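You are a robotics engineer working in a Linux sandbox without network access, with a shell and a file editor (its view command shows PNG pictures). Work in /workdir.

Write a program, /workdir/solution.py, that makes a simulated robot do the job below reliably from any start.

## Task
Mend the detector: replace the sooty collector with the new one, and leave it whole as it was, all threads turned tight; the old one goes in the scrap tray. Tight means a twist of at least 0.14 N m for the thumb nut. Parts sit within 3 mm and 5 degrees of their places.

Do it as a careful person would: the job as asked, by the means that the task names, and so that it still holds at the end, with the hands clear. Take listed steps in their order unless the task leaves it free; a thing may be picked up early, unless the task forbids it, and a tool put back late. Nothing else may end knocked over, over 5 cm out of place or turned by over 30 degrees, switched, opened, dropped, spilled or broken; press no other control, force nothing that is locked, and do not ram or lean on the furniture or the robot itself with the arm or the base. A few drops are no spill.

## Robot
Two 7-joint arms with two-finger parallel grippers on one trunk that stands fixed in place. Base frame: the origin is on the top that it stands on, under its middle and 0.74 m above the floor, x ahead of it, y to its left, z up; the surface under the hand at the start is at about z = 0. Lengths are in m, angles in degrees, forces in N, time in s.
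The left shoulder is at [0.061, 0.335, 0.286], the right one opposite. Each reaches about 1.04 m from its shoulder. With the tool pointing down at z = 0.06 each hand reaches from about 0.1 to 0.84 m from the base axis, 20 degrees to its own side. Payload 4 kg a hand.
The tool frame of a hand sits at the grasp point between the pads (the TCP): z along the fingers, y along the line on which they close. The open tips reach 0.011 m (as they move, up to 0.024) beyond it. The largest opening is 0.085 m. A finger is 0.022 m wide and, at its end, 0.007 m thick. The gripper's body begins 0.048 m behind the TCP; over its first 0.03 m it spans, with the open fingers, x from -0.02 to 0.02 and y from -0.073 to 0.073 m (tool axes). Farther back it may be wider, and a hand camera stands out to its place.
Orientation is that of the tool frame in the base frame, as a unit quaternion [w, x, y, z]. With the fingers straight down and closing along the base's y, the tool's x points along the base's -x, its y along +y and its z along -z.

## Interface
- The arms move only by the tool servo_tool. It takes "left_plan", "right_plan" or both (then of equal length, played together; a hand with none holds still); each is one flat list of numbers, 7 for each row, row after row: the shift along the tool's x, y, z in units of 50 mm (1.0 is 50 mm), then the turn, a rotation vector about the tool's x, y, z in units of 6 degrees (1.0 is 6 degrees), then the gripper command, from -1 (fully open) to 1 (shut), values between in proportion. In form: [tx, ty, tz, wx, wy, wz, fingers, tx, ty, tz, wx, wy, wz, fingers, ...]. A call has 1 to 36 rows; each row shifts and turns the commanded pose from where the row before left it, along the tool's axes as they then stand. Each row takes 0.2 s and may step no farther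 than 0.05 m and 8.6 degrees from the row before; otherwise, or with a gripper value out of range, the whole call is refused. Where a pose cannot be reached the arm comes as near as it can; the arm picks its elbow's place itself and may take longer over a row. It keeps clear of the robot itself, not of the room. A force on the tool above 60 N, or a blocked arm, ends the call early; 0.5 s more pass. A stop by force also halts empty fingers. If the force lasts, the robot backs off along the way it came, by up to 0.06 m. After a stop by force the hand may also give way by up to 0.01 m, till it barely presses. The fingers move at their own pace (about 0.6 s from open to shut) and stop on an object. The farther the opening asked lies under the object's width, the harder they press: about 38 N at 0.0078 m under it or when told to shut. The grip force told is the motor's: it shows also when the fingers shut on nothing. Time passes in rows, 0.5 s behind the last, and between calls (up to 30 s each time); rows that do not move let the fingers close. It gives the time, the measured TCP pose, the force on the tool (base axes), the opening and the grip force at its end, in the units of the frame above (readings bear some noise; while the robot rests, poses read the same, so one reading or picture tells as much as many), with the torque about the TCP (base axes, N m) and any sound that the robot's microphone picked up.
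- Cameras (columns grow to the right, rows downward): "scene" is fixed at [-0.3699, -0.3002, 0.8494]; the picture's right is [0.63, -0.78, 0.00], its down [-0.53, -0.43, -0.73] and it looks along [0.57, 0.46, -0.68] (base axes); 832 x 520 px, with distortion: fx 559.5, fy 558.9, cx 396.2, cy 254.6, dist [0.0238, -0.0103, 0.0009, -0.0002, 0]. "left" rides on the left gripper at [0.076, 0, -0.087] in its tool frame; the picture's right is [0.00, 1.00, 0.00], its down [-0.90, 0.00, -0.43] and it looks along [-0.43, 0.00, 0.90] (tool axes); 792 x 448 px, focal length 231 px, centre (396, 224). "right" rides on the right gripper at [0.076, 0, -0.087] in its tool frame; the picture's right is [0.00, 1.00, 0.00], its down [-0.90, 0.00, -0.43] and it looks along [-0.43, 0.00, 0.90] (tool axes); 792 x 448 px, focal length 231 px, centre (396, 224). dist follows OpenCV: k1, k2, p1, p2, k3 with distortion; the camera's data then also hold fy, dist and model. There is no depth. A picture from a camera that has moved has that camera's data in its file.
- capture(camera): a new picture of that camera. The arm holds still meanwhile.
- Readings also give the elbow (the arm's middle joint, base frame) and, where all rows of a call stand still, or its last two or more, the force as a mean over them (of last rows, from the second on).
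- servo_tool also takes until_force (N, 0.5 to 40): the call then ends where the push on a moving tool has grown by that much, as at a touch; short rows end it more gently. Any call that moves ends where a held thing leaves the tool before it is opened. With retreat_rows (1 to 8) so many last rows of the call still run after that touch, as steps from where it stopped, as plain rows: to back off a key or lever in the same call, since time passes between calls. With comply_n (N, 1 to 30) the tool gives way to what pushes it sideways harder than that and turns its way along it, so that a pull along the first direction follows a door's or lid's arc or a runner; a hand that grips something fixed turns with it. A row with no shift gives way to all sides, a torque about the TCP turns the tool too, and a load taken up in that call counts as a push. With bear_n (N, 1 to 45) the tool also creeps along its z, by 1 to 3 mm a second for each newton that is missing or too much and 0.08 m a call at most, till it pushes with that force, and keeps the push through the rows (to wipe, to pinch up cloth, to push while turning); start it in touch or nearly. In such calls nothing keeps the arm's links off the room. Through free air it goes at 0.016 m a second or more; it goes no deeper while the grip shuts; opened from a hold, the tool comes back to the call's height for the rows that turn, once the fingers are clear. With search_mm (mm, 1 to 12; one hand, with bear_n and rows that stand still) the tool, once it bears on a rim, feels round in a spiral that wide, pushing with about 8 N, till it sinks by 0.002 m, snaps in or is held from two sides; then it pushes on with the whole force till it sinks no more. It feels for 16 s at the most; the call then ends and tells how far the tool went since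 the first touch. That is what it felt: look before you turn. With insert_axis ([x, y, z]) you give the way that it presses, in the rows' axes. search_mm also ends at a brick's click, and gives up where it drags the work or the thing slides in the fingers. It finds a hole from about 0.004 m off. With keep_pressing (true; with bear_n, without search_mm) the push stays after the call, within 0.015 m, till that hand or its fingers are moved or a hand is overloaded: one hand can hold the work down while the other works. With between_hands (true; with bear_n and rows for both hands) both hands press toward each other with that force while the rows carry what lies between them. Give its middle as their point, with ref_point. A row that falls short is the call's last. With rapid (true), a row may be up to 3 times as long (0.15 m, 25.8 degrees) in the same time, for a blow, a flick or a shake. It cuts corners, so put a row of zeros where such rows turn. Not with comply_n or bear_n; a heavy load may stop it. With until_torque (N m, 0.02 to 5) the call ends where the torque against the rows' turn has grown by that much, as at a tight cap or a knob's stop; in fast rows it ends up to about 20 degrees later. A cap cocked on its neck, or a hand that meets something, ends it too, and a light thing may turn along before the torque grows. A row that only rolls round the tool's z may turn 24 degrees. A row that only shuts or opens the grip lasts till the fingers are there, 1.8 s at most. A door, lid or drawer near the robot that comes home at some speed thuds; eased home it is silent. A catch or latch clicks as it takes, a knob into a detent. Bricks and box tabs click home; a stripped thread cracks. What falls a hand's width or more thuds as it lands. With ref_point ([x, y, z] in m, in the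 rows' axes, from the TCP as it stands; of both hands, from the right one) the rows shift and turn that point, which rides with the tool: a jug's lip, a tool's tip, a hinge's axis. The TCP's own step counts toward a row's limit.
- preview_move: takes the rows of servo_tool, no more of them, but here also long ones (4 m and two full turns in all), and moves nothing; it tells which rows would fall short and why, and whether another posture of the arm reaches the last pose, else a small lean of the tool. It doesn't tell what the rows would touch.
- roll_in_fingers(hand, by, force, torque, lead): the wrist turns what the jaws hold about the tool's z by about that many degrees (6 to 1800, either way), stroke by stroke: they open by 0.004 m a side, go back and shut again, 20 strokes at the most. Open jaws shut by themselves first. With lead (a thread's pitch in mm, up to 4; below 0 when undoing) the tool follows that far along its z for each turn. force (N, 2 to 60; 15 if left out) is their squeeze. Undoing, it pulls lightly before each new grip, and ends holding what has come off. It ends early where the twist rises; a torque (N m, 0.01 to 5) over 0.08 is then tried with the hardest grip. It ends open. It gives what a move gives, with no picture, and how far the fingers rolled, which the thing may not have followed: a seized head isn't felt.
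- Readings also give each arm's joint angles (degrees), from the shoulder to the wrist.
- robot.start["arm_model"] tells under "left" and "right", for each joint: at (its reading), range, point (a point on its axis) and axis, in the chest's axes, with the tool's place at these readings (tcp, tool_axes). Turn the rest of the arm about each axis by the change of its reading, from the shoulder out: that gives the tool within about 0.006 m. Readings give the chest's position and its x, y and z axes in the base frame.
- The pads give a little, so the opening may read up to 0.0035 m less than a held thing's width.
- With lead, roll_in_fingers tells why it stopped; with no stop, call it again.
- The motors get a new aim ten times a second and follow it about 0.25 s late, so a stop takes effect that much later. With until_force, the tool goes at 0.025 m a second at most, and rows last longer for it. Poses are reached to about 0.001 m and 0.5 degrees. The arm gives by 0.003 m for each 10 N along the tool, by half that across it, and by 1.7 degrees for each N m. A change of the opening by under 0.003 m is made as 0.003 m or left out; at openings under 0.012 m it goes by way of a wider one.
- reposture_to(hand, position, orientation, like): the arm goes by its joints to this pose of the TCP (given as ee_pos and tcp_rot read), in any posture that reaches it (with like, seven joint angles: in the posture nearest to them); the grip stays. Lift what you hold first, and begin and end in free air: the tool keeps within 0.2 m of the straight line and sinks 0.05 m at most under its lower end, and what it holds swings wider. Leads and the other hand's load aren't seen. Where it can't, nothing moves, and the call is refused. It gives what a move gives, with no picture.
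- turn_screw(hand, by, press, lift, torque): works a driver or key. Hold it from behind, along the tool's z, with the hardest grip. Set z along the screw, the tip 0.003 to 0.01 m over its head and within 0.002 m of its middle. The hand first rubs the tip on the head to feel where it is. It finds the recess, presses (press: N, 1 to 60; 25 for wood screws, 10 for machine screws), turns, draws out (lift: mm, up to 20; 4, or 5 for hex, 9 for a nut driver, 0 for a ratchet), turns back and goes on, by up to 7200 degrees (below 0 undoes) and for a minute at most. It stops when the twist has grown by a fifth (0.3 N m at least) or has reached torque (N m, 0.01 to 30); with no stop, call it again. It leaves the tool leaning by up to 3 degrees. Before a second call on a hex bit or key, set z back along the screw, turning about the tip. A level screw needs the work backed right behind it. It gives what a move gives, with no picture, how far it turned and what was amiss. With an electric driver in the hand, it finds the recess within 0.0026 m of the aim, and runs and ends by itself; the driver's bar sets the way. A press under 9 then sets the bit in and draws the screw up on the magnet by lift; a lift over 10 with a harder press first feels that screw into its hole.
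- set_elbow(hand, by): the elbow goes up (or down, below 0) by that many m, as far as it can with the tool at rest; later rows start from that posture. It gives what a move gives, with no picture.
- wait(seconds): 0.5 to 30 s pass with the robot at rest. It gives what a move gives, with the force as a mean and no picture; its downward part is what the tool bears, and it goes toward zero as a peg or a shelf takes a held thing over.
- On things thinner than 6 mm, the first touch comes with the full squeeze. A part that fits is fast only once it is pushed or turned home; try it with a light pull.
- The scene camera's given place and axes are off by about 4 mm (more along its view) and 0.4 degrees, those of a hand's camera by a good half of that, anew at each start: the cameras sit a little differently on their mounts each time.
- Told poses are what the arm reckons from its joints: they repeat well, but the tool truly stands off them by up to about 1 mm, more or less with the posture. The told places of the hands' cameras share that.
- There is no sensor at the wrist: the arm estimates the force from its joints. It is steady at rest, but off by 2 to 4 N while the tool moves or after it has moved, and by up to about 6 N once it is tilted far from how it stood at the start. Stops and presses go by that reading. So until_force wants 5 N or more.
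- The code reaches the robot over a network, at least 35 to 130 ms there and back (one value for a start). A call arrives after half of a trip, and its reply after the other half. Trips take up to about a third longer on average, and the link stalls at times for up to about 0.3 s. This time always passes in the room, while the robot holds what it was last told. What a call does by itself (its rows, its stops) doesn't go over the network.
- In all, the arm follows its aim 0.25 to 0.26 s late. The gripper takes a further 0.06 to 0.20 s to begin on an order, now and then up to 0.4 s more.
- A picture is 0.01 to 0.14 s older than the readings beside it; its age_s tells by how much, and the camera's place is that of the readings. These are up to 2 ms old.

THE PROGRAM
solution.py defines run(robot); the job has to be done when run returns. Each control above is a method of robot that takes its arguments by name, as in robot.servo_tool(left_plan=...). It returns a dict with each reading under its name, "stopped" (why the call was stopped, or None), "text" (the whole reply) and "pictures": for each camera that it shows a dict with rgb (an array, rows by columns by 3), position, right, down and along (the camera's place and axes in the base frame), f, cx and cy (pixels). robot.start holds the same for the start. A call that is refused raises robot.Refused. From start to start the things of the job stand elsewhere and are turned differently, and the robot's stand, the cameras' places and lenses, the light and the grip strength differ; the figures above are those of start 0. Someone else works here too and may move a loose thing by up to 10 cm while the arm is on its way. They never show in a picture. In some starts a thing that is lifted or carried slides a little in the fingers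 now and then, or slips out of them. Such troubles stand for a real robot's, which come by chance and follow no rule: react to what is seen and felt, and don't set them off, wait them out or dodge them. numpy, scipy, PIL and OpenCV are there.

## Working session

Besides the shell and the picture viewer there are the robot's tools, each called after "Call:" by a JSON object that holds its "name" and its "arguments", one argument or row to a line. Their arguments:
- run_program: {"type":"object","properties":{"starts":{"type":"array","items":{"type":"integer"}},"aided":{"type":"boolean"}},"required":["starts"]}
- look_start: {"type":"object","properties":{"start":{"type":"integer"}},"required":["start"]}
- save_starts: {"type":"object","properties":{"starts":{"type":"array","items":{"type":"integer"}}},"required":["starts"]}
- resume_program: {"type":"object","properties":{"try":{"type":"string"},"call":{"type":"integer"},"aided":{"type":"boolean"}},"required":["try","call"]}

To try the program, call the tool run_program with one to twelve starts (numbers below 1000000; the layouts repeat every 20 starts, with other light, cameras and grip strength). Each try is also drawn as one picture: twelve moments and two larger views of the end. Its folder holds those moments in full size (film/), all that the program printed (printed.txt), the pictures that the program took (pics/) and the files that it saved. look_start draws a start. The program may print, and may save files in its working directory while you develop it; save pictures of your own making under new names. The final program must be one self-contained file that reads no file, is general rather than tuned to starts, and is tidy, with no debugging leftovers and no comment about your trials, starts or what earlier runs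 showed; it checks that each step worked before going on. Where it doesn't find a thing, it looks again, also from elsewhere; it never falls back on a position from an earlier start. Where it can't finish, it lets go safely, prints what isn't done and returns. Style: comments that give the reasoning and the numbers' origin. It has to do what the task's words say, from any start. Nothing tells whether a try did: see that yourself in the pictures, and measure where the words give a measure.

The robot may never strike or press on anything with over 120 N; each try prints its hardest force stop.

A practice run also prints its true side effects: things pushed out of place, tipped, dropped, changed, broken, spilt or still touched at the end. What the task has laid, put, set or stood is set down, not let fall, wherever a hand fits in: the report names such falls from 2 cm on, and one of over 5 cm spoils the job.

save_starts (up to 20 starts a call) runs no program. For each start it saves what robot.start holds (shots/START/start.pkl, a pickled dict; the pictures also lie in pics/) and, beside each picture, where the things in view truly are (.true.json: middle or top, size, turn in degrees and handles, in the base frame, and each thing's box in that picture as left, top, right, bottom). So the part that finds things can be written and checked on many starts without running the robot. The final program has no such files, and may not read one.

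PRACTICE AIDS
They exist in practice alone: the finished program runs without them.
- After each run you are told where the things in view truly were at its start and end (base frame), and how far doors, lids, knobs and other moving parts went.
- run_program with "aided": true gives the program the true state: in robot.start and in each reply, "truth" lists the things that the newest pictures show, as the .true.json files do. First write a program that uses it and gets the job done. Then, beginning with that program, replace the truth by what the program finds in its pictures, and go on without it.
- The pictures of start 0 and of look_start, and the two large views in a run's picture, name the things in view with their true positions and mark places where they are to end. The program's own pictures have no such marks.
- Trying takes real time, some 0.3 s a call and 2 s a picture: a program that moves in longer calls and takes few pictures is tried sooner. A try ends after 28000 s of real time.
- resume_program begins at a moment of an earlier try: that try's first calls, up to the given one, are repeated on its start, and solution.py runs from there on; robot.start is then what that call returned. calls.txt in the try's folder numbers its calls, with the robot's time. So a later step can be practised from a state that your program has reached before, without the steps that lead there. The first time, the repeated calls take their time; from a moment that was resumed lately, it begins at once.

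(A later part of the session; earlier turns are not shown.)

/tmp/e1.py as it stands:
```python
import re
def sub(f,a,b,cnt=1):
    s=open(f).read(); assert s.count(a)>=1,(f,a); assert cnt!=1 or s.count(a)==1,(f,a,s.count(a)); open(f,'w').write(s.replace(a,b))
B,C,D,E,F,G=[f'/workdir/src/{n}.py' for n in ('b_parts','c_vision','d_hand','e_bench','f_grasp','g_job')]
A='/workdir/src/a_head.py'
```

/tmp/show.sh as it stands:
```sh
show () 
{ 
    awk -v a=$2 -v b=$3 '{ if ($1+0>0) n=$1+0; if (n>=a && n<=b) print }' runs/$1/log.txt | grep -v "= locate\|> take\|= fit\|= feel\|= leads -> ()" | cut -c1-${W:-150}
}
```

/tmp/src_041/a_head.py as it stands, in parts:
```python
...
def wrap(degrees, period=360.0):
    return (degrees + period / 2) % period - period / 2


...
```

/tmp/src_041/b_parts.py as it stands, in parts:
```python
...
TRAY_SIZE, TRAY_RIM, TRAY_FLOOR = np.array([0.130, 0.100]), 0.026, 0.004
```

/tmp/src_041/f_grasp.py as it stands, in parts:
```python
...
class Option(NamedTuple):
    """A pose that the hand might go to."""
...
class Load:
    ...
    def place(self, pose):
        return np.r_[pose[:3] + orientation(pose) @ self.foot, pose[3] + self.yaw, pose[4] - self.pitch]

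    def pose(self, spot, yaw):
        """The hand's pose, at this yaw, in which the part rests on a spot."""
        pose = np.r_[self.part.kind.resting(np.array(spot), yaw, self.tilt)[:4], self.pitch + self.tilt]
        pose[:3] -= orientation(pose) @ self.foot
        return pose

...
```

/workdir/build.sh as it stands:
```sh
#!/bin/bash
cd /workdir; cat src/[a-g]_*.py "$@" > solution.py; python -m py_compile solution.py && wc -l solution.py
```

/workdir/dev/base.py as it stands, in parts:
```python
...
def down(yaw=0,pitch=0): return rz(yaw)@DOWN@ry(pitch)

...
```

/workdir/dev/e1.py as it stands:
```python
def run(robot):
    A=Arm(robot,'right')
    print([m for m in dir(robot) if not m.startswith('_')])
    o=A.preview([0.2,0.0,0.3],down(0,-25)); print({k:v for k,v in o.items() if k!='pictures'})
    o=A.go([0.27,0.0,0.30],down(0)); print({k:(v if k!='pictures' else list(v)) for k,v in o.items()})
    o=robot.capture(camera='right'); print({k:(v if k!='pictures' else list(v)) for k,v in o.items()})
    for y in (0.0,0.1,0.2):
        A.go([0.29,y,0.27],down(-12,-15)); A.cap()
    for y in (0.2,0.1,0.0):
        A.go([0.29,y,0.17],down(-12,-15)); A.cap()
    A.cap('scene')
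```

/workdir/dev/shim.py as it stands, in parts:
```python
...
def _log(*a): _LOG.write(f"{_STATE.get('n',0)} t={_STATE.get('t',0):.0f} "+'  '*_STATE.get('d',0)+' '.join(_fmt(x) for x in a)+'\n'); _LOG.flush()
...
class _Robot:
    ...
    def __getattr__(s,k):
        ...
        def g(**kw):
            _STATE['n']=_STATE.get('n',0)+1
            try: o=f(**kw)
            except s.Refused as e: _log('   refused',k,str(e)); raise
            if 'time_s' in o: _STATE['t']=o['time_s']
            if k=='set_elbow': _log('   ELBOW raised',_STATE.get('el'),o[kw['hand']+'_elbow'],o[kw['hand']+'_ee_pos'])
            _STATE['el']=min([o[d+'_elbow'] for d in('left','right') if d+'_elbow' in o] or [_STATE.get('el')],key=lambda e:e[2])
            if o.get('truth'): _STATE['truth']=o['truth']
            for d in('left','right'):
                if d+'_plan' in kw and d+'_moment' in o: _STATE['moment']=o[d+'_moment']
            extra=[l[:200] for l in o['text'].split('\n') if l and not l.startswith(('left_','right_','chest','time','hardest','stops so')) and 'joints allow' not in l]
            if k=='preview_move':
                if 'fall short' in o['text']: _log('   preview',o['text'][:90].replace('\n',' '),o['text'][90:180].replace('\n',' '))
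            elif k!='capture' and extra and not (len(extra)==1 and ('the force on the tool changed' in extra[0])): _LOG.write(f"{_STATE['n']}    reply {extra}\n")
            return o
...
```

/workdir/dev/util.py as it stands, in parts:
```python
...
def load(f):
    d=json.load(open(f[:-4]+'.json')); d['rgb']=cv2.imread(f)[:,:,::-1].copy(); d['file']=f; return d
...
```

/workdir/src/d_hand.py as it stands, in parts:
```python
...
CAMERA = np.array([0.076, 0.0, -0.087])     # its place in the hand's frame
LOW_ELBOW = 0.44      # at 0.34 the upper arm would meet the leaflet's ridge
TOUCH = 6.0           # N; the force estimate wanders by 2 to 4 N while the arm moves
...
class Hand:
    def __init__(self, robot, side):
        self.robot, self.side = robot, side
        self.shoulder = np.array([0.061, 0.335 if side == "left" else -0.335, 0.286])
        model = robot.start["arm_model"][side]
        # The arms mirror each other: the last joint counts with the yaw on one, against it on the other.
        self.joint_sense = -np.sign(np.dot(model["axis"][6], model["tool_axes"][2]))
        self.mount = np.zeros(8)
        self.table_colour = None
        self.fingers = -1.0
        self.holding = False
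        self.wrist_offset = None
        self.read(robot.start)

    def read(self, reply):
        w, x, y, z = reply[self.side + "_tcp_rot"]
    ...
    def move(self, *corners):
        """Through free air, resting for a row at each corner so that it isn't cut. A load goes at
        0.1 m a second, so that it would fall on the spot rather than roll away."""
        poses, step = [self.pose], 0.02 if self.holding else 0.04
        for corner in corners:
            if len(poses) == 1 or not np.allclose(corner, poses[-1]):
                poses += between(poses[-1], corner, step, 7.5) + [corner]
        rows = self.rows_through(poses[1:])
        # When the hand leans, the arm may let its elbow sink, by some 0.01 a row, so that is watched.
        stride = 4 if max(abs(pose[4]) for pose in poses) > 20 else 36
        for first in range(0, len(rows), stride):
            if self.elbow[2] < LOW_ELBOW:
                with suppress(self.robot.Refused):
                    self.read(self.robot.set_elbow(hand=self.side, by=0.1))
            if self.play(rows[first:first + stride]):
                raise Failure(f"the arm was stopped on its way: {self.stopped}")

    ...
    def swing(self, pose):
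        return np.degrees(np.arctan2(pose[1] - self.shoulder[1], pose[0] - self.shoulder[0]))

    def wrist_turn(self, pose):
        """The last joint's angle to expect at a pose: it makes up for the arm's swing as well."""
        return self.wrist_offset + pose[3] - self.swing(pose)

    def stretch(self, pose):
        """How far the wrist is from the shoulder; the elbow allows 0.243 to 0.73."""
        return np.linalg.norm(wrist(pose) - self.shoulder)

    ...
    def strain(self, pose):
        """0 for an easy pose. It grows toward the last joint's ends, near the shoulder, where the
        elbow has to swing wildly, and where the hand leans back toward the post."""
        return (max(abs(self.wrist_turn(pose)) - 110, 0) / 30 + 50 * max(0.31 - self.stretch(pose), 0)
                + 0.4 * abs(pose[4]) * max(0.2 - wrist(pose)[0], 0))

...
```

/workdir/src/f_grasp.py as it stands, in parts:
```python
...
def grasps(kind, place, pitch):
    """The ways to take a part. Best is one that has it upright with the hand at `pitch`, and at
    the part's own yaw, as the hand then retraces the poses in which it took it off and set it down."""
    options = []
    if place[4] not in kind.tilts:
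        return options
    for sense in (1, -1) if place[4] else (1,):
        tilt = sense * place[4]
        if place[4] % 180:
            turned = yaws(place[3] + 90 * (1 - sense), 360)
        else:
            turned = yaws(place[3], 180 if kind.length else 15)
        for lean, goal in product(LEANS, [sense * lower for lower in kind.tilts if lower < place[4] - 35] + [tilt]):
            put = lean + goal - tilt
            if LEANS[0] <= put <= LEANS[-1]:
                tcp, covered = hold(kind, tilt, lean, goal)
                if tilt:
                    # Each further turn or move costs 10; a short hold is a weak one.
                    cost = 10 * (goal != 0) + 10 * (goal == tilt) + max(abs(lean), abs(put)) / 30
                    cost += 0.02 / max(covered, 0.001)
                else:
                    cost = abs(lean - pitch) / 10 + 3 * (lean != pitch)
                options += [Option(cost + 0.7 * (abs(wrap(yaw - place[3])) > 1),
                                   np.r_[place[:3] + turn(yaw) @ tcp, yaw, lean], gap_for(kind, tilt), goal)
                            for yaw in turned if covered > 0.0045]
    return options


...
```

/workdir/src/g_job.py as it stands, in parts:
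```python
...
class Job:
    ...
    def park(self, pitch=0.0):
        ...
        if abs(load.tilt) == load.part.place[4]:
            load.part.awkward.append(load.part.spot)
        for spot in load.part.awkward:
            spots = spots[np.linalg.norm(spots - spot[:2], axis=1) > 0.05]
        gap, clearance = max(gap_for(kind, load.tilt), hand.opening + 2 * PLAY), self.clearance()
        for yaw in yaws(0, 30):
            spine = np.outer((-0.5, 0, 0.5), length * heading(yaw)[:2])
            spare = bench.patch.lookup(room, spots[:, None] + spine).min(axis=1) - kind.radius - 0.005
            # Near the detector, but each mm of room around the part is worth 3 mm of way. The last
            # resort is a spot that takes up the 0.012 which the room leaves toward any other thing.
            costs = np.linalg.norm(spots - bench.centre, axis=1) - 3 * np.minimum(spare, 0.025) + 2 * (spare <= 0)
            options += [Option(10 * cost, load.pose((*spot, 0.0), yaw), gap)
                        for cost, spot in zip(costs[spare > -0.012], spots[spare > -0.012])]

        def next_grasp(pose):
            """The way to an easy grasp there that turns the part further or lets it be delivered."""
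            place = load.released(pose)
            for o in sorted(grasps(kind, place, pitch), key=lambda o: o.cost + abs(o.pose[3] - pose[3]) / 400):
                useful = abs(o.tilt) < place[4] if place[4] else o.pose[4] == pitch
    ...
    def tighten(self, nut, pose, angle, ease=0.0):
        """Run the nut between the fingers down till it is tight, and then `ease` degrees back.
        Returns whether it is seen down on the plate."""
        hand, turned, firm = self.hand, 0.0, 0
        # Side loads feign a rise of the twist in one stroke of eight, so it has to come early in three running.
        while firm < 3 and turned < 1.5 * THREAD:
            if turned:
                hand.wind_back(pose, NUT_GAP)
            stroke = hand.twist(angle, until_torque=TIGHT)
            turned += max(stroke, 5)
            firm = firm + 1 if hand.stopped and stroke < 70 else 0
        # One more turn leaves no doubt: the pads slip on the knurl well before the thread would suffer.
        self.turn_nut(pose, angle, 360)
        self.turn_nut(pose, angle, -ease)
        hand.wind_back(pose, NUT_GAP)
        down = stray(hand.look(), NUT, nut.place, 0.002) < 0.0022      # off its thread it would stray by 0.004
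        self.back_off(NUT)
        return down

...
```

```bash
cd /workdir; cat > solution.py <<'E'
def run(robot):
    s=robot.start
    for k in ('right_ee_pos','right_tcp_rot','right_elbow','right_joint angles'): print(k,s.get(k))
E
grep -n "sweep ->" runs/041_start204/log.txt runs/041_start210/log.txt runs/041_start202/log.txt | cut -c1-120; sed -n 1,22p runs/041_start204/log.txt | cut -c1-150 | grep -v fit
```

```text
runs/041_start204/log.txt:43:30 t=78       < sweep -> ([0.1376 0.0841 0.1165 18.3 0.0] 188.000) 
runs/041_start204/log.txt:82:101 t=216       < sweep -> ([0.1378 0.1841 0.1165 43.2 0.0] 188.000) 
runs/041_start204/log.txt:298:345 t=618   < sweep -> ([0.1376 0.0841 0.1165 45.9 0.0] 188.000) 
runs/041_start204/log.txt:353:447 t=796   < sweep -> ([0.1378 0.1841 0.1165 53.6 0.0] 188.000) 
runs/041_start204/log.txt:400:541 t=967 < sweep -> ([0.1376 0.0841 0.1165 27.5 0.0] 188.000) 
runs/041_start210/log.txt:43:31 t=78       < sweep -> ([0.1379 0.1353 0.1165 -73.6 0.0] 188.000) 
runs/041_start210/log.txt:94:115 t=222       < sweep -> ([0.1378 0.2353 0.1165 105.0 0.0] 47.000) 
runs/041_start210/log.txt:421:576 t=851   < sweep -> ([0.1379 0.1353 0.1165 36.6 0.0] 188.000) 
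runs/041_start210/log.txt:480:682 t=1032   < sweep -> ([0.1378 0.2353 0.1165 111.4 0.0] 47.000) 
runs/041_start210/log.txt:560:924 t=1335 < sweep -> ([0.1379 0.1353 0.1165 33.7 0.0] 188.000) 
runs/041_start202/log.txt:43:30 t=74       < sweep -> ([0.1374 0.0845 0.1165 -20.4 0.0] 188.000) 
runs/041_start202/log.txt:82:101 t=215       < sweep -> ([0.1377 0.1845 0.1165 45.3 0.0] 188.000) 
runs/041_start202/log.txt:293:343 t=636   < sweep -> ([0.1374 0.0845 0.1165 44.6 0.0] 188.000) 
runs/041_start202/log.txt:348:445 t=815   < sweep -> ([0.1377 0.1845 0.1165 34.6 0.0] 188.000) 
runs/041_start202/log.txt:390:531 t=979 < sweep -> ([0.1374 0.0845 0.1165 27.6 0.0] 188.000) 
0 t=0 STEP finding the parts
          T 
5 t=10 = find_tray -> None ([0.1830 -0.0510] 12.000) 
7 t=16 = approach -> O(0.0 [0.1380 0.1290 0.1600 42.9 0.0] t0 g0) 
11 t=21 = approach -> O(0.0 [0.1380 0.1290 0.1600 -32.1 0.0] t0 g0) 
15 t=27 = approach -> O(0.0 [0.1380 0.1290 0.1600 -107.1 0.0] t0 g0) 
19 t=33 = approach -> O(0.0 [0.1380 0.1290 0.1600 -182.1 0.0] t0 g0) 
21 t=34 = calibrate -> ([0.1376 0.0841 0.1378 0.2 0.1 0.1] 0.934) 
21 t=34 = find_tray -> None ([0.1830 -0.0480] 12.000) 
21 t=34 > search new collector (V V V V V)
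```

Call:
{"name": "resume_program", "arguments": {
  "try": "runs/041_start204",
  "call": 177
}}

```text
start 204: the program ran to its end; ended at 364 s after 0 calls; force stops 0; side effects: none; picture: runs/044_start204/film.png
truly, at the start (base frame, m): new collector middle [0.281, 0.146, 0.022], turned -114.0 degrees; detector chimney middle [0.138, 0.135, 0.083], turned -90.0 degrees; clamp plate middle [0.138, 0.135, 0.085], turned -90.0 degrees; thumb nut middle [0.138, 0.185, 0.097], turned -90.0 degrees; thumb nut middle [0.138, 0.085, 0.097], turned -90.0 degrees; scrap tray top [0.184, -0.045, 0.004], turned 11.0 degrees; leaflet middle [0.441, 0.111, 0.133], turned -96.0 degrees
truly, at the end (base frame, m): new collector middle [0.281, 0.146, 0.022], turned -114.0 degrees; detector chimney middle [0.138, 0.135, 0.083], turned -90.0 degrees; clamp plate middle [0.138, 0.135, 0.085], turned -90.0 degrees; thumb nut middle [0.259, 0.061, 0.007], turned -10.0 degrees; thumb nut middle [0.051, 0.141, 0.007], turned -18.0 degrees; scrap tray top [0.184, -0.045, 0.004], turned 11.0 degrees; scrap tray middle [0.184, -0.045, 0.013], turned 11.0 degrees; leaflet middle [0.441, 0.111, 0.133], turned -96.0 degrees
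right_ee_pos [0.1374, 0.1343, 0.1045]
right_tcp_rot [0.001, -0.706, 0.708, 0.001]
right_elbow [0.3668, -0.08, 0.43]
right_joint angles [40.8, 70.9, -88.2, 96.7, 71.3, 86.0, 133.3]
```

```bash
cd /workdir; sed -n 78,96p runs/041_start210/log.txt | cut -c1-200; grep -h "sweep ->" runs/0[23]*_start1[06]/log.txt runs/0[23]*_start11[06]/log.txt | cut -c1-100 | head -20
```

```text
102 t=222 > carry second thumb nut
102 t=222   > take second thumb nut 0.000
102 t=222     > unscrew second thumb nut
102 t=222       > sweep [0.1378 0.2353 0.0900 90.0 0.0]
103 t=222            preview right hand would fall short: row 10, 11, 12, 13 (row 10: the arm would meet the robot's bo dy; short by 0.0 m and 21.0 degrees; another posture of the arm reaches the last
104 t=222            preview right hand would fall short: row 11, 12, 13, 14 (row 11: the arm would meet the robot's bo dy; short by 0.0 m and 9.0 degrees; another posture of the arm reaches the last 
105 t=222            preview right hand would fall short: row 8, 9, 10, 11, 12 (row 8: the arm would meet the robot's b ody; short by 0.0 m and 5.0 degrees; another posture of the arm reaches the last
106 t=222            preview right hand would fall short: row 10, 11, 12, 13 (row 10: the arm would meet the robot's bo dy; short by 0.0 m and 17.0 degrees; another posture of the arm reaches the last
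107 t=222            preview right hand would fall short: row 10, 11, 12, 13 (row 10: the arm would meet the robot's bo dy; short by 0.0 m and 5.0 degrees; another posture of the arm reaches the last 
108 t=222            preview right hand would fall short: row 12, 13, 14 (row 12: the arm would meet the robot's body;  short by 0.0 m and 17.0 degrees; another posture of the arm reaches the last pos
109 t=222            preview right hand would fall short: row 6, 7, 8, 9, 10, 11 (row 6: the arm would meet the other a rm; short by 0.056 m and 0.0 degrees; another posture of the arm reaches the las
110 t=222            preview right hand would fall short: row 8, 9, 10, 11 (row 8: the arm would meet the robot's body;  short by 0.0 m and 17.0 degrees; another posture of the arm reaches the last po
111 t=222            preview right hand would fall short: row 8, 9, 10, 11 (row 8: the arm would meet the robot's body;  short by 0.0 m and 5.0 degrees; another posture of the arm reaches the last pos
112 t=222            preview right hand would fall short: row 10, 11, 12 (row 10: the arm would meet the robot's body;  short by 0.0 m and 17.0 degrees; another posture of the arm reaches the last pos
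113 t=222            preview right hand would fall short: row 10, 11, 12 (row 10: the arm would meet the robot's body;  short by 0.0 m and 5.0 degrees; another posture of the arm reaches the last pose
114 t=222            preview right hand would fall short: row 6, 7, 8, 9, 10, 11, 12, 13, 14 (row 6: the arm would meet  the other arm; short by 0.01 m and 14.0 degrees; another posture of the arm rea
115 t=222       < sweep -> ([0.1378 0.2353 0.1165 105.0 0.0] 47.000) 
117 t=227       = approach -> O(0.0 [0.1378 0.2353 0.1165 58.0 0.0] t0 g40) 
121 t=231       = feel 0.116 -> False 115.600 
30 t=56       < sweep -> ([0.1374 0.1357 0.1225 -17.3 0.0] 188.000) 
79 t=175       < sweep -> ([0.1376 0.2357 0.1225 -172.0 0.0] 47.000) 
127 t=251       < sweep -> ([0.1376 0.2357 0.1225 89.6 0.0] 23.500) 
192 t=349       < sweep -> ([0.1376 0.2357 0.1225 -170.5 0.0] 47.000) 
214 t=378       < sweep -> ([0.1376 0.2357 0.1225 88.4 0.0] 23.500) 
240 t=419       < sweep -> ([0.1376 0.2357 0.1225 -170.7 0.0] 47.000) 
292 t=497       < sweep -> ([0.1376 0.2357 0.1225 -170.7 0.0] 23.500) 
316 t=533       < sweep -> ([0.1376 0.2357 0.1225 96.3 0.0] 23.500) 
348 t=579       < sweep -> ([0.1376 0.2357 0.1225 -169.8 0.0] 47.000) 
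379 t=624       < sweep -> ([0.1376 0.2357 0.1225 89.1 0.0] 23.500) 
30 t=59       < sweep -> ([0.1379 0.1348 0.1165 -16.0 0.0] 188.000) 
90 t=186       < sweep -> ([0.1381 0.2348 0.1165 -171.8 0.0] 47.000) 
290 t=464       < sweep -> ([0.1381 0.2348 0.1165 86.5 0.0] 23.500) 
30 t=59       < sweep -> ([0.1378 0.1348 0.1165 -15.6 0.0] 188.000) 
101 t=194       < sweep -> ([0.1380 0.2348 0.1165 -172.1 0.0] 47.000) 
533 t=809   < sweep -> ([0.1378 0.1348 0.1165 28.4 0.0] 188.000) 
639 t=996   < sweep -> ([0.1380 0.2348 0.1165 111.2 0.0] 47.000) 
885 t=1321 < sweep -> ([0.1378 0.1348 0.1165 34.1 0.0] 188.000) 
30 t=63       < sweep -> ([0.1373 0.1349 0.1165 -17.0 0.0] 188.000) 
101 t=203       < sweep -> ([0.1375 0.2349 0.1165 94.2 0.0] 23.500) 
```

```bash
cd /workdir; python - <<'E'
exec(open('/tmp/e1.py').read())
sub(D,"""        stride = 4 if max(abs(pose[4]) for pose in poses) > 20 else 36
        for first in range(0, len(rows), stride):
            if self.elbow[2] < LOW_ELBOW:
""","""        leaning = max(abs(pose[4]) for pose in poses) > 20
        stride = 4 if leaning else len(rows)
        for first in range(0, len(rows), stride):
            if leaning and self.elbow[2] < LOW_ELBOW:
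""")
sub(D,"""        self.read(robot.start)
""","""        self.read(robot.start)
        self.easy_offset = self.wrist_offset      # with the elbow up, as it is at the start
""")
sub(D,'''        """0 for an easy pose. It grows toward the last joint's ends, near the shoulder, where the
        elbow has to swing wildly, and where the hand leans back toward the post."""
        return (max(abs(self.wrist_turn(pose)) - 110, 0) / 30 + 50 * max(0.31 - self.stretch(pose), 0)
''','''        """0 for an easy pose. It grows toward the last joint's ends and near the shoulder, where the
        elbow has to swing low or wildly, and where the hand leans back toward the post."""
        wound = abs(self.easy_offset + pose[3] - self.swing(pose))
        return (max(wound - 110, 0) / 30 + 50 * max(0.31 - self.stretch(pose), 0)
''')
sub(F,"""                options += [Option(cost + 0.7 * (abs(wrap(yaw - place[3])) > 1),
""","""                options += [Option(cost + 0.7 * (place[2] < TRAY_RIM and abs(wrap(yaw - place[3])) > 1),
""")
sub(F,'''Best is one that has it upright with the hand at `pitch`, and at
    the part's own yaw, as the hand then retraces the poses in which it took it off and set it down."""''','''Best is one that has it upright with the hand at `pitch` and, on the
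    table, at the part's own yaw, as the hand then retraces the poses in which it brought it there."""''')
s=open('dev/shim.py').read()
s=s.replace("            if o.get('truth')","            if _STATE['el'] and _STATE['el'][2]<_STATE.get('low',0.46): _STATE['low']=_STATE['el'][2]-0.01; _log('   LOW elbow',_STATE['el'])\n            if o.get('truth')")
open('dev/shim.py','w').write(s)
E
grep -n "el'" dev/shim.py | cut -c1-220; ./build.sh dev/shim.py; python - <<'E'
import pickle
for n in range(20):
    s=pickle.load(open(f'/workdir/shots/{n}/start.pkl','rb')); d='left' if n==19 else 'right'; print(n,s[d+'_joint angles'],end='; ')
E
```

```text
58:_wrap(Hand,'feel',after=lambda s,*a:(s.pose[2]*1000,))
85:            if k=='set_elbow': _log('   ELBOW raised',_STATE.get('el'),o[kw['hand']+'_elbow'],o[kw['hand']+'_ee_pos'])
86:            _STATE['el']=min([o[d+'_elbow'] for d in('left','right') if d+'_elbow' in o] or [_STATE.get('el')],key=lambda e:e[2])
87:            if _STATE['el'] and _STATE['el'][2]<_STATE.get('low',0.46): _STATE['low']=_STATE['el'][2]-0.01; _log('   LOW elbow',_STATE['el'])
1988 solution.py
0 [49.4, 24.9, -0.4, 76.2, 0.1, 78.9, 130.3]; 1 [48.3, 22.1, 1.5, 78.2, -0.6, 79.7, 133.1]; 2 [48.2, 21.4, 1.5, 74.3, -0.6, 84.3, 133.2]; 3 [37.6, 32.1, -8.3, 53.3, 4.3, 94.8, 135.7]; 4 [46.8, 21.0, -0.3, 69.4, 0.0, 89.5, 132.8]; 5 [28.2, 24.6, -11.7, 63.8, 4.8, 92.0, 141.3]; 6 [46.6, 20.2, 0.7, 74.8, -0.2, 85.0, 134.0]; 7 [50.3, 25.4, -0.3, 71.1, 0.1, 83.5, 129.5]; 8 [49.0, 24.1, -0.6, 72.3, 0.2, 83.5, 130.2]; 9 [41.2, 34.2, -5.0, 49.0, 2.8, 96.8, 135.1]; 10 [47.1, 24.3, -1.6, 82.2, 0.7, 73.6, 131.3]; 11 [50.2, 26.4, 0.1, 78.8, 0.0, 74.9, 129.9]; 12 [49.3, 23.2, 1.7, 77.0, -0.6, 79.8, 132.3]; 13 [39.9, 17.9, -4.5, 86.0, 1.4, 76.2, 135.4]; 14 [51.2, 27.4, 0.0, 77.0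, 0.0, 75.5, 128.8]; 15 [51.9, 27.4, -0.2, 54.7, 0.1, 97.8, 128.0]; 16 [45.6, 20.9, -1.0, 80.4, 0.4, 78.6, 133.4]; 17 [54.4, 25.4, 6.2, 65.0, -2.7, 89.8, 131.3]; 18 [47.6, 24.6, -1.4, 81.5, 0.6, 73.8, 131.0]; 19 [46.2, 37.7, 4.2, 35.2, -2.7, 107.1, 136.4]; 
```

Call:
{"name": "run_program", "arguments": {
  "starts": [211,212,213,214,215,216,217,218,227,224,226,221],
  "aided": true
}}

```text
start 211: the program ran to its end; ended at 1096 s after 639 calls; force stops 0; side effects: none; picture: runs/045_start211/film.png
truly, at the start (base frame, m): new collector middle [0.271, 0.095, 0.022], turned -38.0 degrees; detector chimney middle [0.138, 0.135, 0.083], turned -90.0 degrees; clamp plate middle [0.138, 0.135, 0.085], turned -90.0 degrees; thumb nut middle [0.138, 0.185, 0.097], turned -90.0 degrees; thumb nut middle [0.138, 0.085, 0.097], turned -90.0 degrees; scrap tray top [0.118, -0.165, 0.004], turned -90.0 degrees; leaflet middle [0.456, 0.137, 0.133], turned -94.0 degrees; scrap tray middle [0.118, -0.165, 0.013], turned -90.0 degrees
truly, at the end (base frame, m): new collector middle [0.137, 0.135, 0.07], turned -38.0 degrees; detector chimney middle [0.138, 0.135, 0.083], turned -90.0 degrees; clamp plate middle [0.138, 0.136, 0.085], turned -90.0 degrees; thumb nut middle [0.138, 0.185, 0.097], turned -111.0 degrees; thumb nut middle [0.138, 0.085, 0.097], turned 31.0 degrees; sooty collector middle [0.117, -0.137, 0.026], turned -89.0 degrees; scrap tray top [0.118, -0.165, 0.004], turned -90.0 degrees; scrap tray middle [0.118, -0.165, 0.013], turned -90.0 degrees; leaflet middle [0.456, 0.137, 0.133], turned -94.0 degrees
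The collector is replaced, both nuts are tight and the old collector is in the tray.

start 212: the program ran to its end; ended at 1036 s after 591 calls; force stops 0; side effects: none; picture: runs/045_start212/film.png
truly, at the start (base frame, m): new collector middle [0.066, 0.241, 0.022], turned -53.0 degrees; detector chimney middle [0.138, 0.135, 0.083], turned -90.0 degrees; clamp plate middle [0.138, 0.135, 0.085], turned -90.0 degrees; thumb nut middle [0.138, 0.185, 0.097], turned -90.0 degrees; thumb nut middle [0.138, 0.085, 0.097], turned -90.0 degrees; scrap tray top [0.174, -0.056, 0.004], turned 145.0 degrees; leaflet middle [0.464, 0.118, 0.133], turned -101.0 degrees; scrap tray middle [0.174, -0.056, 0.013], turned 145.0 degrees
truly, at the end (base frame, m): detector chimney middle [0.138, 0.136, 0.083], turned -90.0 degrees; clamp plate middle [0.139, 0.136, 0.085], turned -90.0 degrees; thumb nut middle [0.138, 0.185, 0.097], turned 10.0 degrees; thumb nut middle [0.138, 0.085, 0.097], turned -54.0 degrees; sooty collector middle [0.174, -0.057, 0.026], turned -90.0 degrees; scrap tray top [0.174, -0.056, 0.004], turned 145.0 degrees; scrap tray middle [0.174, -0.056, 0.013], turned 145.0 degrees; leaflet middle [0.464, 0.118, 0.133], turned -101.0 degrees
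The collector is replaced, both nuts are tight and the old collector is in the tray.

start 213: the program ran to its end; ended at 1054 s after 562 calls; force stops 0; side effects: none; picture: runs/045_start213/film.png
truly, at the start (base frame, m): new collector middle [0.084, 0.199, 0.022], turned 22.0 degrees; detector chimney middle [0.138, 0.085, 0.083], turned -90.0 degrees; clamp plate middle [0.138, 0.085, 0.085], turned -90.0 degrees; thumb nut middle [0.138, 0.135, 0.097], turned -90.0 degrees; thumb nut middle [0.138, 0.035, 0.097], turned -90.0 degrees; scrap tray top [0.137, -0.103, 0.004], turned 73.0 degrees; leaflet middle [0.446, 0.186, 0.133], turned -84.0 degrees; scrap tray middle [0.137, -0.103, 0.013], turned 73.0 degrees
truly, at the end (base frame, m): detector chimney middle [0.138, 0.086, 0.083], turned -89.0 degrees; clamp plate middle [0.139, 0.086, 0.085], turned -90.0 degrees; thumb nut middle [0.138, 0.135, 0.097], turned -83.0 degrees; thumb nut middle [0.138, 0.035, 0.097], turned -56.0 degrees; sooty collector middle [0.146, -0.078, 0.026], turned -90.0 degrees; scrap tray top [0.137, -0.103, 0.004], turned 73.0 degrees; scrap tray middle [0.137, -0.103, 0.013], turned 73.0 degrees; leaflet middle [0.446, 0.186, 0.133], turned -84.0 degrees
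The collector is replaced, both nuts are tight and the old collector is in the tray.

start 214: the program ran to its end; ended at 1070 s after 569 calls; force stops 0; side effects: none; picture: runs/045_start214/film.png
truly, at the start (base frame, m): new collector middle [0.174, 0.26, 0.022], turned 28.0 degrees; detector chimney middle [0.138, 0.135, 0.083], turned -90.0 degrees; clamp plate middle [0.138, 0.135, 0.085], turned -90.0 degrees; thumb nut middle [0.138, 0.185, 0.097], turned -90.0 degrees; thumb nut middle [0.138, 0.085, 0.097], turned -90.0 degrees; scrap tray top [0.118, -0.165, 0.004], turned -90.0 degrees; leaflet middle [0.343, 0.192, 0.133], turned -91.0 degrees
truly, at the end (base frame, m): detector chimney middle [0.138, 0.135, 0.083], turned -90.0 degrees; clamp plate middle [0.138, 0.135, 0.085], turned -91.0 degrees; thumb nut middle [0.138, 0.185, 0.097], turned -43.0 degrees; thumb nut middle [0.138, 0.085, 0.097], turned -43.0 degrees; sooty collector middle [0.119, -0.137, 0.026], turned -89.0 degrees; scrap tray top [0.118, -0.165, 0.004], turned -90.0 degrees; scrap tray middle [0.118, -0.165, 0.013], turned -90.0 degrees; leaflet middle [0.343, 0.192, 0.133], turned -91.0 degrees
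The collector is replaced, both nuts are tight and the old collector is in the tray.

start 215: the program ran to its end; ended at 1282 s after 793 calls; force stops 0; side effects: none; picture: runs/045_start215/film.png
truly, at the start (base frame, m): new collector middle [0.162, 0.09, 0.022], turned 103.0 degrees; detector chimney middle [0.038, 0.135, 0.083], turned -90.0 degrees; clamp plate middle [0.038, 0.135, 0.085], turned -90.0 degrees; thumb nut middle [0.038, 0.185, 0.097], turned -90.0 degrees; thumb nut middle [0.038, 0.085, 0.097], turned -90.0 degrees; scrap tray top [0.018, -0.165, 0.004], turned -90.0 degrees; leaflet middle [0.346, 0.171, 0.133], turned -107.0 degrees
truly, at the end (base frame, m): detector chimney middle [0.038, 0.136, 0.083], turned -95.0 degrees; clamp plate middle [0.039, 0.136, 0.085], turned -90.0 degrees; thumb nut middle [0.038, 0.185, 0.097], turned -55.0 degrees; thumb nut middle [0.038, 0.085, 0.097], turned -80.0 degrees; sooty collector middle [0.022, -0.14, 0.026], turned -29.0 degrees; scrap tray top [0.018, -0.165, 0.004], turned -90.0 degrees; scrap tray middle [0.018, -0.165, 0.013], turned -90.0 degrees; leaflet middle [0.346, 0.171, 0.133], turned -107.0 degrees
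The collector is replaced, both nuts are tight and the old collector is in the tray.

start 216: the program ran to its end; ended at 1287 s after 809 calls; force stops 0; side effects: none; picture: runs/045_start216/film.png
truly, at the start (base frame, m): new collector middle [0.158, -0.009, 0.022], turned 64.0 degrees; detector chimney middle [0.138, 0.185, 0.083], turned -90.0 degrees; clamp plate middle [0.138, 0.185, 0.085], turned -90.0 degrees; thumb nut middle [0.138, 0.235, 0.097], turned -90.0 degrees; scrap tray top [0.118, -0.115, 0.004], turned -90.0 degrees; leaflet middle [0.359, 0.214, 0.133], turned -101.0 degrees
truly, at the end (base frame, m): new collector middle [0.138, 0.186, 0.07], turned 64.0 degrees; detector chimney middle [0.138, 0.186, 0.083], turned -90.0 degrees; clamp plate middle [0.138, 0.186, 0.085], turned -90.0 degrees; thumb nut middle [0.138, 0.235, 0.097], turned 25.0 degrees; thumb nut middle [0.138, 0.135, 0.097], turned -53.0 degrees; sooty collector middle [0.116, -0.09, 0.026], turned 1.0 degrees; scrap tray top [0.118, -0.115, 0.004], turned -90.0 degrees; scrap tray middle [0.118, -0.115, 0.013], turned -90.0 degrees; leaflet middle [0.359, 0.214, 0.133], turned -101.0 degrees
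The collector is replaced, both nuts are tight and the old collector is in the tray.

start 217: the program ran to its end; ended at 1031 s after 559 calls; force stops 0; side effects: none; picture: runs/045_start217/film.png
truly, at the start (base frame, m): new collector middle [0.261, 0.187, 0.022], turned -62.0 degrees; detector chimney middle [0.138, 0.135, 0.083], turned -90.0 degrees; clamp plate middle [0.138, 0.135, 0.085], turned -90.0 degrees; thumb nut middle [0.138, 0.185, 0.097], turned -90.0 degrees; thumb nut middle [0.138, 0.085, 0.097], turned -90.0 degrees; scrap tray top [0.192, -0.032, 0.004], turned -84.0 degrees; leaflet middle [0.456, 0.194, 0.133], turned -104.0 degrees; scrap tray middle [0.192, -0.032, 0.013], turned -84.0 degrees
truly, at the end (base frame, m): new collector middle [0.138, 0.135, 0.07], turned -64.0 degrees; detector chimney middle [0.138, 0.135, 0.083], turned -90.0 degrees; clamp plate middle [0.138, 0.136, 0.085], turned -91.0 degrees; thumb nut middle [0.138, 0.185, 0.097], turned -57.0 degrees; thumb nut middle [0.138, 0.085, 0.097], turned -44.0 degrees; sooty collector middle [0.193, -0.033, 0.026], turned -90.0 degrees; scrap tray top [0.192, -0.032, 0.004], turned -84.0 degrees; scrap tray middle [0.192, -0.032, 0.013], turned -84.0 degrees; leaflet middle [0.456, 0.194, 0.133], turned -104.0 degrees
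The collector is replaced, both nuts are tight and the old collector is in the tray.

start 218: the program ran to its end; ended at 1079 s after 596 calls; force stops 0; side effects: none; picture: runs/045_start218/film.png
truly, at the start (base frame, m): detector chimney middle [0.138, 0.135, 0.083], turned -90.0 degrees; clamp plate middle [0.138, 0.135, 0.085], turned -90.0 degrees; thumb nut middle [0.138, 0.185, 0.097], turned -90.0 degrees; thumb nut middle [0.138, 0.085, 0.097], turned -90.0 degrees; scrap tray top [0.118, -0.165, 0.004], turned -90.0 degrees; leaflet middle [0.426, 0.1, 0.133], turned -84.0 degrees
truly, at the end (base frame, m): detector chimney middle [0.138, 0.136, 0.083], turned 177.0 degrees; clamp plate middle [0.139, 0.136, 0.085], turned -90.0 degrees; thumb nut middle [0.138, 0.185, 0.097], turned -67.0 degrees; thumb nut middle [0.138, 0.085, 0.097], turned -44.0 degrees; sooty collector middle [0.118, -0.14, 0.026], turned -90.0 degrees; scrap tray top [0.118, -0.165, 0.004], turned -90.0 degrees; scrap tray middle [0.118, -0.165, 0.013], turned -90.0 degrees; leaflet middle [0.426, 0.1, 0.133], turned -84.0 degrees
The collector is replaced, both nuts are tight and the old collector is in the tray.

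start 227: the program ran to its end; ended at 1150 s after 644 calls; force stops 0; side effects: none; picture: runs/045_start227/film.png
truly, at the start (base frame, m): new collector middle [0.017, 0.235, 0.022], turned -124.0 degrees; detector chimney middle [0.138, 0.135, 0.083], turned -90.0 degrees; clamp plate middle [0.138, 0.135, 0.085], turned -90.0 degrees; thumb nut middle [0.138, 0.185, 0.097], turned -90.0 degrees; thumb nut middle [0.138, 0.085, 0.097], turned -90.0 degrees; scrap tray top [0.118, -0.165, 0.004], turned -90.0 degrees; leaflet middle [0.372, 0.019, 0.133], turned -84.0 degrees; scrap tray middle [0.118, -0.165, 0.013], turned -90.0 degrees
truly, at the end (base frame, m): detector chimney middle [0.138, 0.136, 0.083], turned -91.0 degrees; clamp plate middle [0.138, 0.136, 0.085], turned -90.0 degrees; thumb nut middle [0.138, 0.185, 0.097], turned -90.0 degrees; thumb nut middle [0.138, 0.085, 0.097], turned -18.0 degrees; sooty collector middle [0.121, -0.136, 0.026], turned -42.0 degrees; scrap tray top [0.118, -0.165, 0.004], turned -90.0 degrees; scrap tray middle [0.118, -0.165, 0.013], turned -90.0 degrees; leaflet middle [0.372, 0.019, 0.133], turned -84.0 degrees
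The collector is replaced, both nuts are tight and the old collector is in the tray.

start 224: the program ran to its end; ended at 1139 s after 615 calls; force stops 0; side effects: none; picture: runs/045_start224/film.png
truly, at the start (base frame, m): new collector middle [0.281, 0.146, 0.022], turned -114.0 degrees; detector chimney middle [0.138, 0.135, 0.083], turned -90.0 degrees; clamp plate middle [0.138, 0.135, 0.085], turned -90.0 degrees; thumb nut middle [0.138, 0.185, 0.097], turned -90.0 degrees; thumb nut middle [0.138, 0.085, 0.097], turned -90.0 degrees; scrap tray top [0.184, -0.045, 0.004], turned 11.0 degrees; leaflet middle [0.441, 0.111, 0.133], turned -96.0 degrees; scrap tray middle [0.184, -0.045, 0.013], turned 11.0 degrees
truly, at the end (base frame, m): new collector middle [0.138, 0.135, 0.07], turned -114.0 degrees; detector chimney middle [0.139, 0.135, 0.083], turned -90.0 degrees; clamp plate middle [0.139, 0.136, 0.085], turned -90.0 degrees; thumb nut middle [0.138, 0.185, 0.097], turned -59.0 degrees; thumb nut middle [0.138, 0.085, 0.097], turned -42.0 degrees; sooty collector middle [0.183, -0.045, 0.026], turned -90.0 degrees; scrap tray top [0.184, -0.045, 0.004], turned 11.0 degrees; scrap tray middle [0.184, -0.045, 0.013], turned 11.0 degrees; leaflet middle [0.441, 0.111, 0.133], turned -96.0 degrees
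The collector is replaced, both nuts are tight and the old collector is in the tray.

start 226: the program ran to its end; ended at 1039 s after 581 calls; force stops 0; side effects: none; picture: runs/045_start226/film.png
truly, at the start (base frame, m): new collector middle [0.091, -0.031, 0.022], turned -75.0 degrees; detector chimney middle [0.138, 0.135, 0.083], turned -90.0 degrees; clamp plate middle [0.138, 0.135, 0.085], turned -90.0 degrees; thumb nut middle [0.138, 0.185, 0.097], turned -90.0 degrees; thumb nut middle [0.138, 0.085, 0.097], turned -90.0 degrees; scrap tray top [0.118, -0.165, 0.004], turned -90.0 degrees; leaflet middle [0.304, 0.086, 0.133], turned -86.0 degrees; scrap tray middle [0.118, -0.165, 0.013], turned -90.0 degrees
truly, at the end (base frame, m): detector chimney middle [0.138, 0.135, 0.083], turned -90.0 degrees; clamp plate middle [0.138, 0.135, 0.085], turned -90.0 degrees; thumb nut middle [0.138, 0.185, 0.097], turned -80.0 degrees; thumb nut middle [0.138, 0.085, 0.097], turned -11.0 degrees; sooty collector middle [0.12, -0.14, 0.026], turned -109.0 degrees; scrap tray top [0.118, -0.165, 0.004], turned -90.0 degrees; scrap tray middle [0.118, -0.165, 0.013], turned -90.0 degrees; leaflet middle [0.304, 0.086, 0.133], turned -86.0 degrees
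The collector is replaced, both nuts are tight and the old collector is in the tray.

start 221: the program ran to its end; ended at 1257 s after 781 calls; force stops 0; side effects: none; picture: runs/045_start221/film.png
truly, at the start (base frame, m): new collector middle [0.115, 0.117, 0.022], turned -140.0 degrees; detector chimney middle [0.038, 0.135, 0.083], turned -90.0 degrees; clamp plate middle [0.038, 0.135, 0.085], turned -90.0 degrees; thumb nut middle [0.038, 0.185, 0.097], turned -90.0 degrees; thumb nut middle [0.038, 0.085, 0.097], turned -90.0 degrees; leaflet middle [0.309, 0.256, 0.133], turned -93.0 degrees
truly, at the end (base frame, m): detector chimney middle [0.038, 0.136, 0.083], turned -95.0 degrees; clamp plate middle [0.038, 0.136, 0.085], turned -91.0 degrees; thumb nut middle [0.038, 0.185, 0.097], turned 117.0 degrees; thumb nut middle [0.038, 0.085, 0.097], turned -93.0 degrees; sooty collector middle [0.022, -0.137, 0.026], turned -29.0 degrees; scrap tray top [0.018, -0.165, 0.004], turned -90.0 degrees; scrap tray middle [0.018, -0.165, 0.013], turned -90.0 degrees
The collector is replaced, both nuts are tight and the old collector is in the tray.
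```

```bash
cd /workdir; cat > dev/sum.sh <<'E'
#!/bin/bash
# sum.sh RUN : searches, replies, low elbows
for d in /workdir/runs/$1_start*; do f=$d/log.txt; echo "$(basename $d): $(grep '> search' $f | tail -n +2 | awk '{printf "%s:%s_%s ", $1,$5,$6}') | low $(grep 'LOW elbow' $f | tail -1 | awk '{print $1,$5,$6,$7}') raised $(grep -c 'ELBOW raised' $f) | fitFalse $(grep -c 'fit_on -> False' $f) | sweeps $(grep 'sweep ->' $f | awk '{printf "%d ",$NF}')"; grep "reply" $f | grep -v "torque\|twist" | cut -c1-150 | head -6; done
E
chmod +x dev/sum.sh; dev/sum.sh 045
```

```text
045_start211: 345:first_thumb 475:second_thumb  | low 97 (0.370 -0.081 0.424) raised 0 | fitFalse 0 | sweeps 188 188 188 188 188 188 188 
344    reply ['stopped in row 7 (right hand): the held thing left the tool; the commanded pose is now the measured one']
474    reply ['stopped in row 7 (right hand): the held thing left the tool; the commanded pose is now the measured one']
045_start212:  | low 243 (0.278 0.005 0.419) raised 0 | fitFalse 1 | sweeps 188 188 188 188 188 
045_start213:  | low  raised 0 | fitFalse 0 | sweeps 188 188 188 188 188 
045_start214:  | low 116 (0.338 -0.059 0.448) raised 0 | fitFalse 0 | sweeps 188 188 188 188 188 
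045_start215: 435:clamp_plate  | low 639 (0.325 -0.039 0.434) raised 0 | fitFalse 1 | sweeps 94 141 94 141 94 
434    reply ['stopped in row 3 (right hand): the held thing left the tool; the commanded pose is now the measured one']
045_start216:  | low 623 (0.293 0.012 0.364) raised 0 | fitFalse 0 | sweeps 188 47 188 94 188 
716    reply ["right hand out of reach, approached as far as the arm can: row 2 (row 2: the arm would meet the robot's body; short by 0.0 m and 13.0 d
728    reply ["right hand out of reach, approached as far as the arm can: row 2 (row 2: the arm would meet the robot's body; short by 0.0 m and 14.0 d
045_start217:  | low 183 (0.269 0.010 0.420) raised 0 | fitFalse 0 | sweeps 188 188 188 188 188 
045_start218: 295:chimney_  | low 471 (0.363 -0.071 0.421) raised 0 | fitFalse 0 | sweeps 188 188 188 188 188 
294    reply ['stopped in row 8 (right hand): the held thing left the tool; the commanded pose is now the measured one']
045_start221:  | low  raised 0 | fitFalse 0 | sweeps 94 94 94 141 94 
045_start224: 454:second_thumb  | low 183 (0.289 0.006 0.394) raised 0 | fitFalse 1 | sweeps 188 188 188 188 188 188 188 188 
453    reply ['stopped in row 17 (right hand): the held thing left the tool; the commanded pose is now the measured one']
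045_start226:  | low 168 (0.271 0.003 0.434) raised 0 | fitFalse 1 | sweeps 188 188 188 188 188 
045_start227: 192:clamp_plate  | low 177 (0.329 -0.024 0.390) raised 1 | fitFalse 1 | sweeps 188 188 188 188 188 
191    reply ['heard: thud', 'stopped in row 16 (right hand): the held thing left the tool; the commanded pose is now the measured one']
```

```bash
cd /workdir; for r in 045_start227 045_start224 045_start217 045_start226 045_start216 045_start212; do echo $r; grep -A3 "LOW elbow" runs/$r/log.txt | grep "LOW\|approach\|twist\|sweep ->" | cut -c1-130 | head -8; done; . /tmp/show.sh; W=150 show 045_start227 168 200 | grep -v " T "
```

```text
045_start227
105 t=221        LOW elbow (0.301 -0.026 0.449)
105 t=221     = approach -> O(0.3 [0.0500 0.1400 0.0265 0.0 0.0] t0 g40) 
176 t=363        LOW elbow (0.329 -0.027 0.400)
176 t=363     = approach -> O(0.8 [0.2260 0.2680 0.0265 0.0 0.0] t0 g40) 
177 t=366        LOW elbow (0.329 -0.024 0.390)
045_start224
98 t=224        LOW elbow (0.291 -0.022 0.456)
139 t=304          LOW elbow (0.338 -0.057 0.445)
139 t=304       = twist -188.000 -> -188.279  21.600 (-0.100 0.030 -0.120) 
144 t=314       = twist -188.000 -> -188.236  21.300 (-0.110 0.030 -0.080) 
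168 t=367        LOW elbow (0.352 -0.065 0.434)
168 t=367     = approach -> O(0.6 [0.2420 0.2200 0.0265 -30.0 0.0] t0 g40) 
183 t=395        LOW elbow (0.289 0.006 0.394)
183 t=395     = approach -> O(1.3 [0.2422 0.3159 0.0249 -30.0 -0.1] t0 g60) 
045_start217
97 t=212        LOW elbow (0.297 -0.026 0.454)
97 t=212     = approach -> O(0.3 [0.0500 0.1400 0.0265 0.0 0.0] t0 g40) 
98 t=214        LOW elbow (0.298 -0.020 0.441)
183 t=385        LOW elbow (0.269 0.010 0.420)
183 t=385     = approach -> O(1.3 [0.2260 0.3161 0.0237 -90.0 0.5] t0 g60) 
045_start226
98 t=213        LOW elbow (0.289 -0.023 0.459)
113 t=240          LOW elbow (0.338 -0.058 0.446)
113 t=240       = twist -188.000 -> -188.131  22.000 (0.140 0.180 0.010) 
118 t=249       = twist -188.000 -> -187.880  21.600 (-0.070 0.100 -0.080) 
168 t=346        LOW elbow (0.271 0.003 0.434)
045_start216
97 t=213        LOW elbow (0.289 -0.013 0.442)
97 t=213     = approach -> O(0.7 [0.0500 0.1720 0.0265 0.0 0.0] t0 g40) 
98 t=215        LOW elbow (0.290 -0.007 0.428)
119 t=231          LOW elbow (0.320 -0.017 0.393)
119 t=231       = twist -47.000 -> -46.769  21.800 (0.270 0.000 0.160) 
124 t=237       = twist -47.000 -> -47.151  21.500 (0.390 -0.160 0.000) 
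623 t=1013        LOW elbow (0.293 0.012 0.364)
045_start212
109 t=227          LOW elbow (0.337 -0.058 0.450)
109 t=227       = twist -188.000 -> -188.303  22.000 (0.120 0.170 0.080) 
114 t=236       = twist -188.000 -> -188.409  21.600 (0.320 0.030 0.040) 
243 t=474        LOW elbow (0.278 0.005 0.419)
172 t=354       = twist -188.000 -> -188.534  21.100 (0.010 -0.140 -0.170) 
174 t=356   > park 0.000
176 t=363        LOW elbow (0.329 -0.027 0.400)
176 t=363     = approach -> O(0.8 [0.2260 0.2680 0.0265 0.0 0.0] t0 g40) 
177 t=366        LOW elbow (0.329 -0.024 0.390)
179 t=368     = set_down [0.2260 0.2680 0.0265 0.0 0.0] -> None [0.2250 0.2684 0.0772 0.1 0.3] 
179 t=368 STEP taking off the clamp plate
179 t=368 > carry clamp plate
182 t=374     = approach -> O(0.0 [0.1385 0.1349 0.1045 -90.0 0.0] t0 g60) 
186 t=379     = reach_for -> (O(0.0 [0.1385 0.1349 0.1045 -90.0 0.0] t0 g60) False) clamp plate [0.1385 0.1349 0.0800 90.0 0.0] 
188 t=382     = grip -> None 41.900 [0.0003 0.0000 0.0249] -0.162 0.000 False 
189 t=385   > park 0.000
191    reply ['heard: thud', 'stopped in row 16 (right hand): the held thing left the tool; the commanded pose is now the measured one']
191 t=391     ! approach Lost 
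191 t=391   ! park Lost 
192 t=392   > search clamp plate
194 t=394     = approach -> O(0.0 [0.1528 -0.0356 0.2200 -180.0 0.0] t0 g0) 
196 t=396     = leads -> ((0.621 [0.1778 -0.0386 0.0000 168.0 0.0])) 
196 t=396     > confirm clamp plate [0.1778 -0.0386 0.0000 168.0 0.0]
198 t=402       = approach -> O(0.0 [0.1528 -0.0386 0.0700 -180.0 0.0] t0 g0) 
```

```bash
cd /workdir; python - <<'E'
exec(open('/tmp/e1.py').read())
sub(G,"# Side loads feign a rise of the twist in one stroke of eight, so it has to come early in three running.","# Side loads can feign a rise of the twist, so it has to come early in three strokes running.")
sub(D,"# at 0.34 the upper arm would meet the leaflet's ridge","# the leaflet's height of 0.265, the arm's radius of 0.075 and 0.1 to spare")
sub(G,"""            # Near the detector, but each mm of room around the part is worth 3 mm of way. The last
            # resort is a spot that takes up the 0.012 which the room leaves toward any other thing.
""","""            # Near the detector, but each mm of room around the part is worth 3 mm of way. As the room
            # ends at least 0.013 short of any other thing, a spot that lacks 0.012 is the last resort.
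""")
E
./build.sh; awk 'length>120' solution.py; python -m pyflakes solution.py 2>&1 | head; grep -n "print\|open(\|pickle\|truth" solution.py; rm -rf /tmp/src_046; cp -r src /tmp/src_046
```

```text
1887 solution.py
python3.13: No module named pyflakes
412:        # From any side, its footprint is what shows blue both near its foot and near its top.
1882:            print(f"Stopped while {name}: {str(reason) or 'a part went missing'}.")
1883:            print("Not done:", "; ".join(later for later, _ in steps[number:]) + ".")
1886:        print("The collector is replaced, both nuts are tight and the old collector is in the tray.")
```

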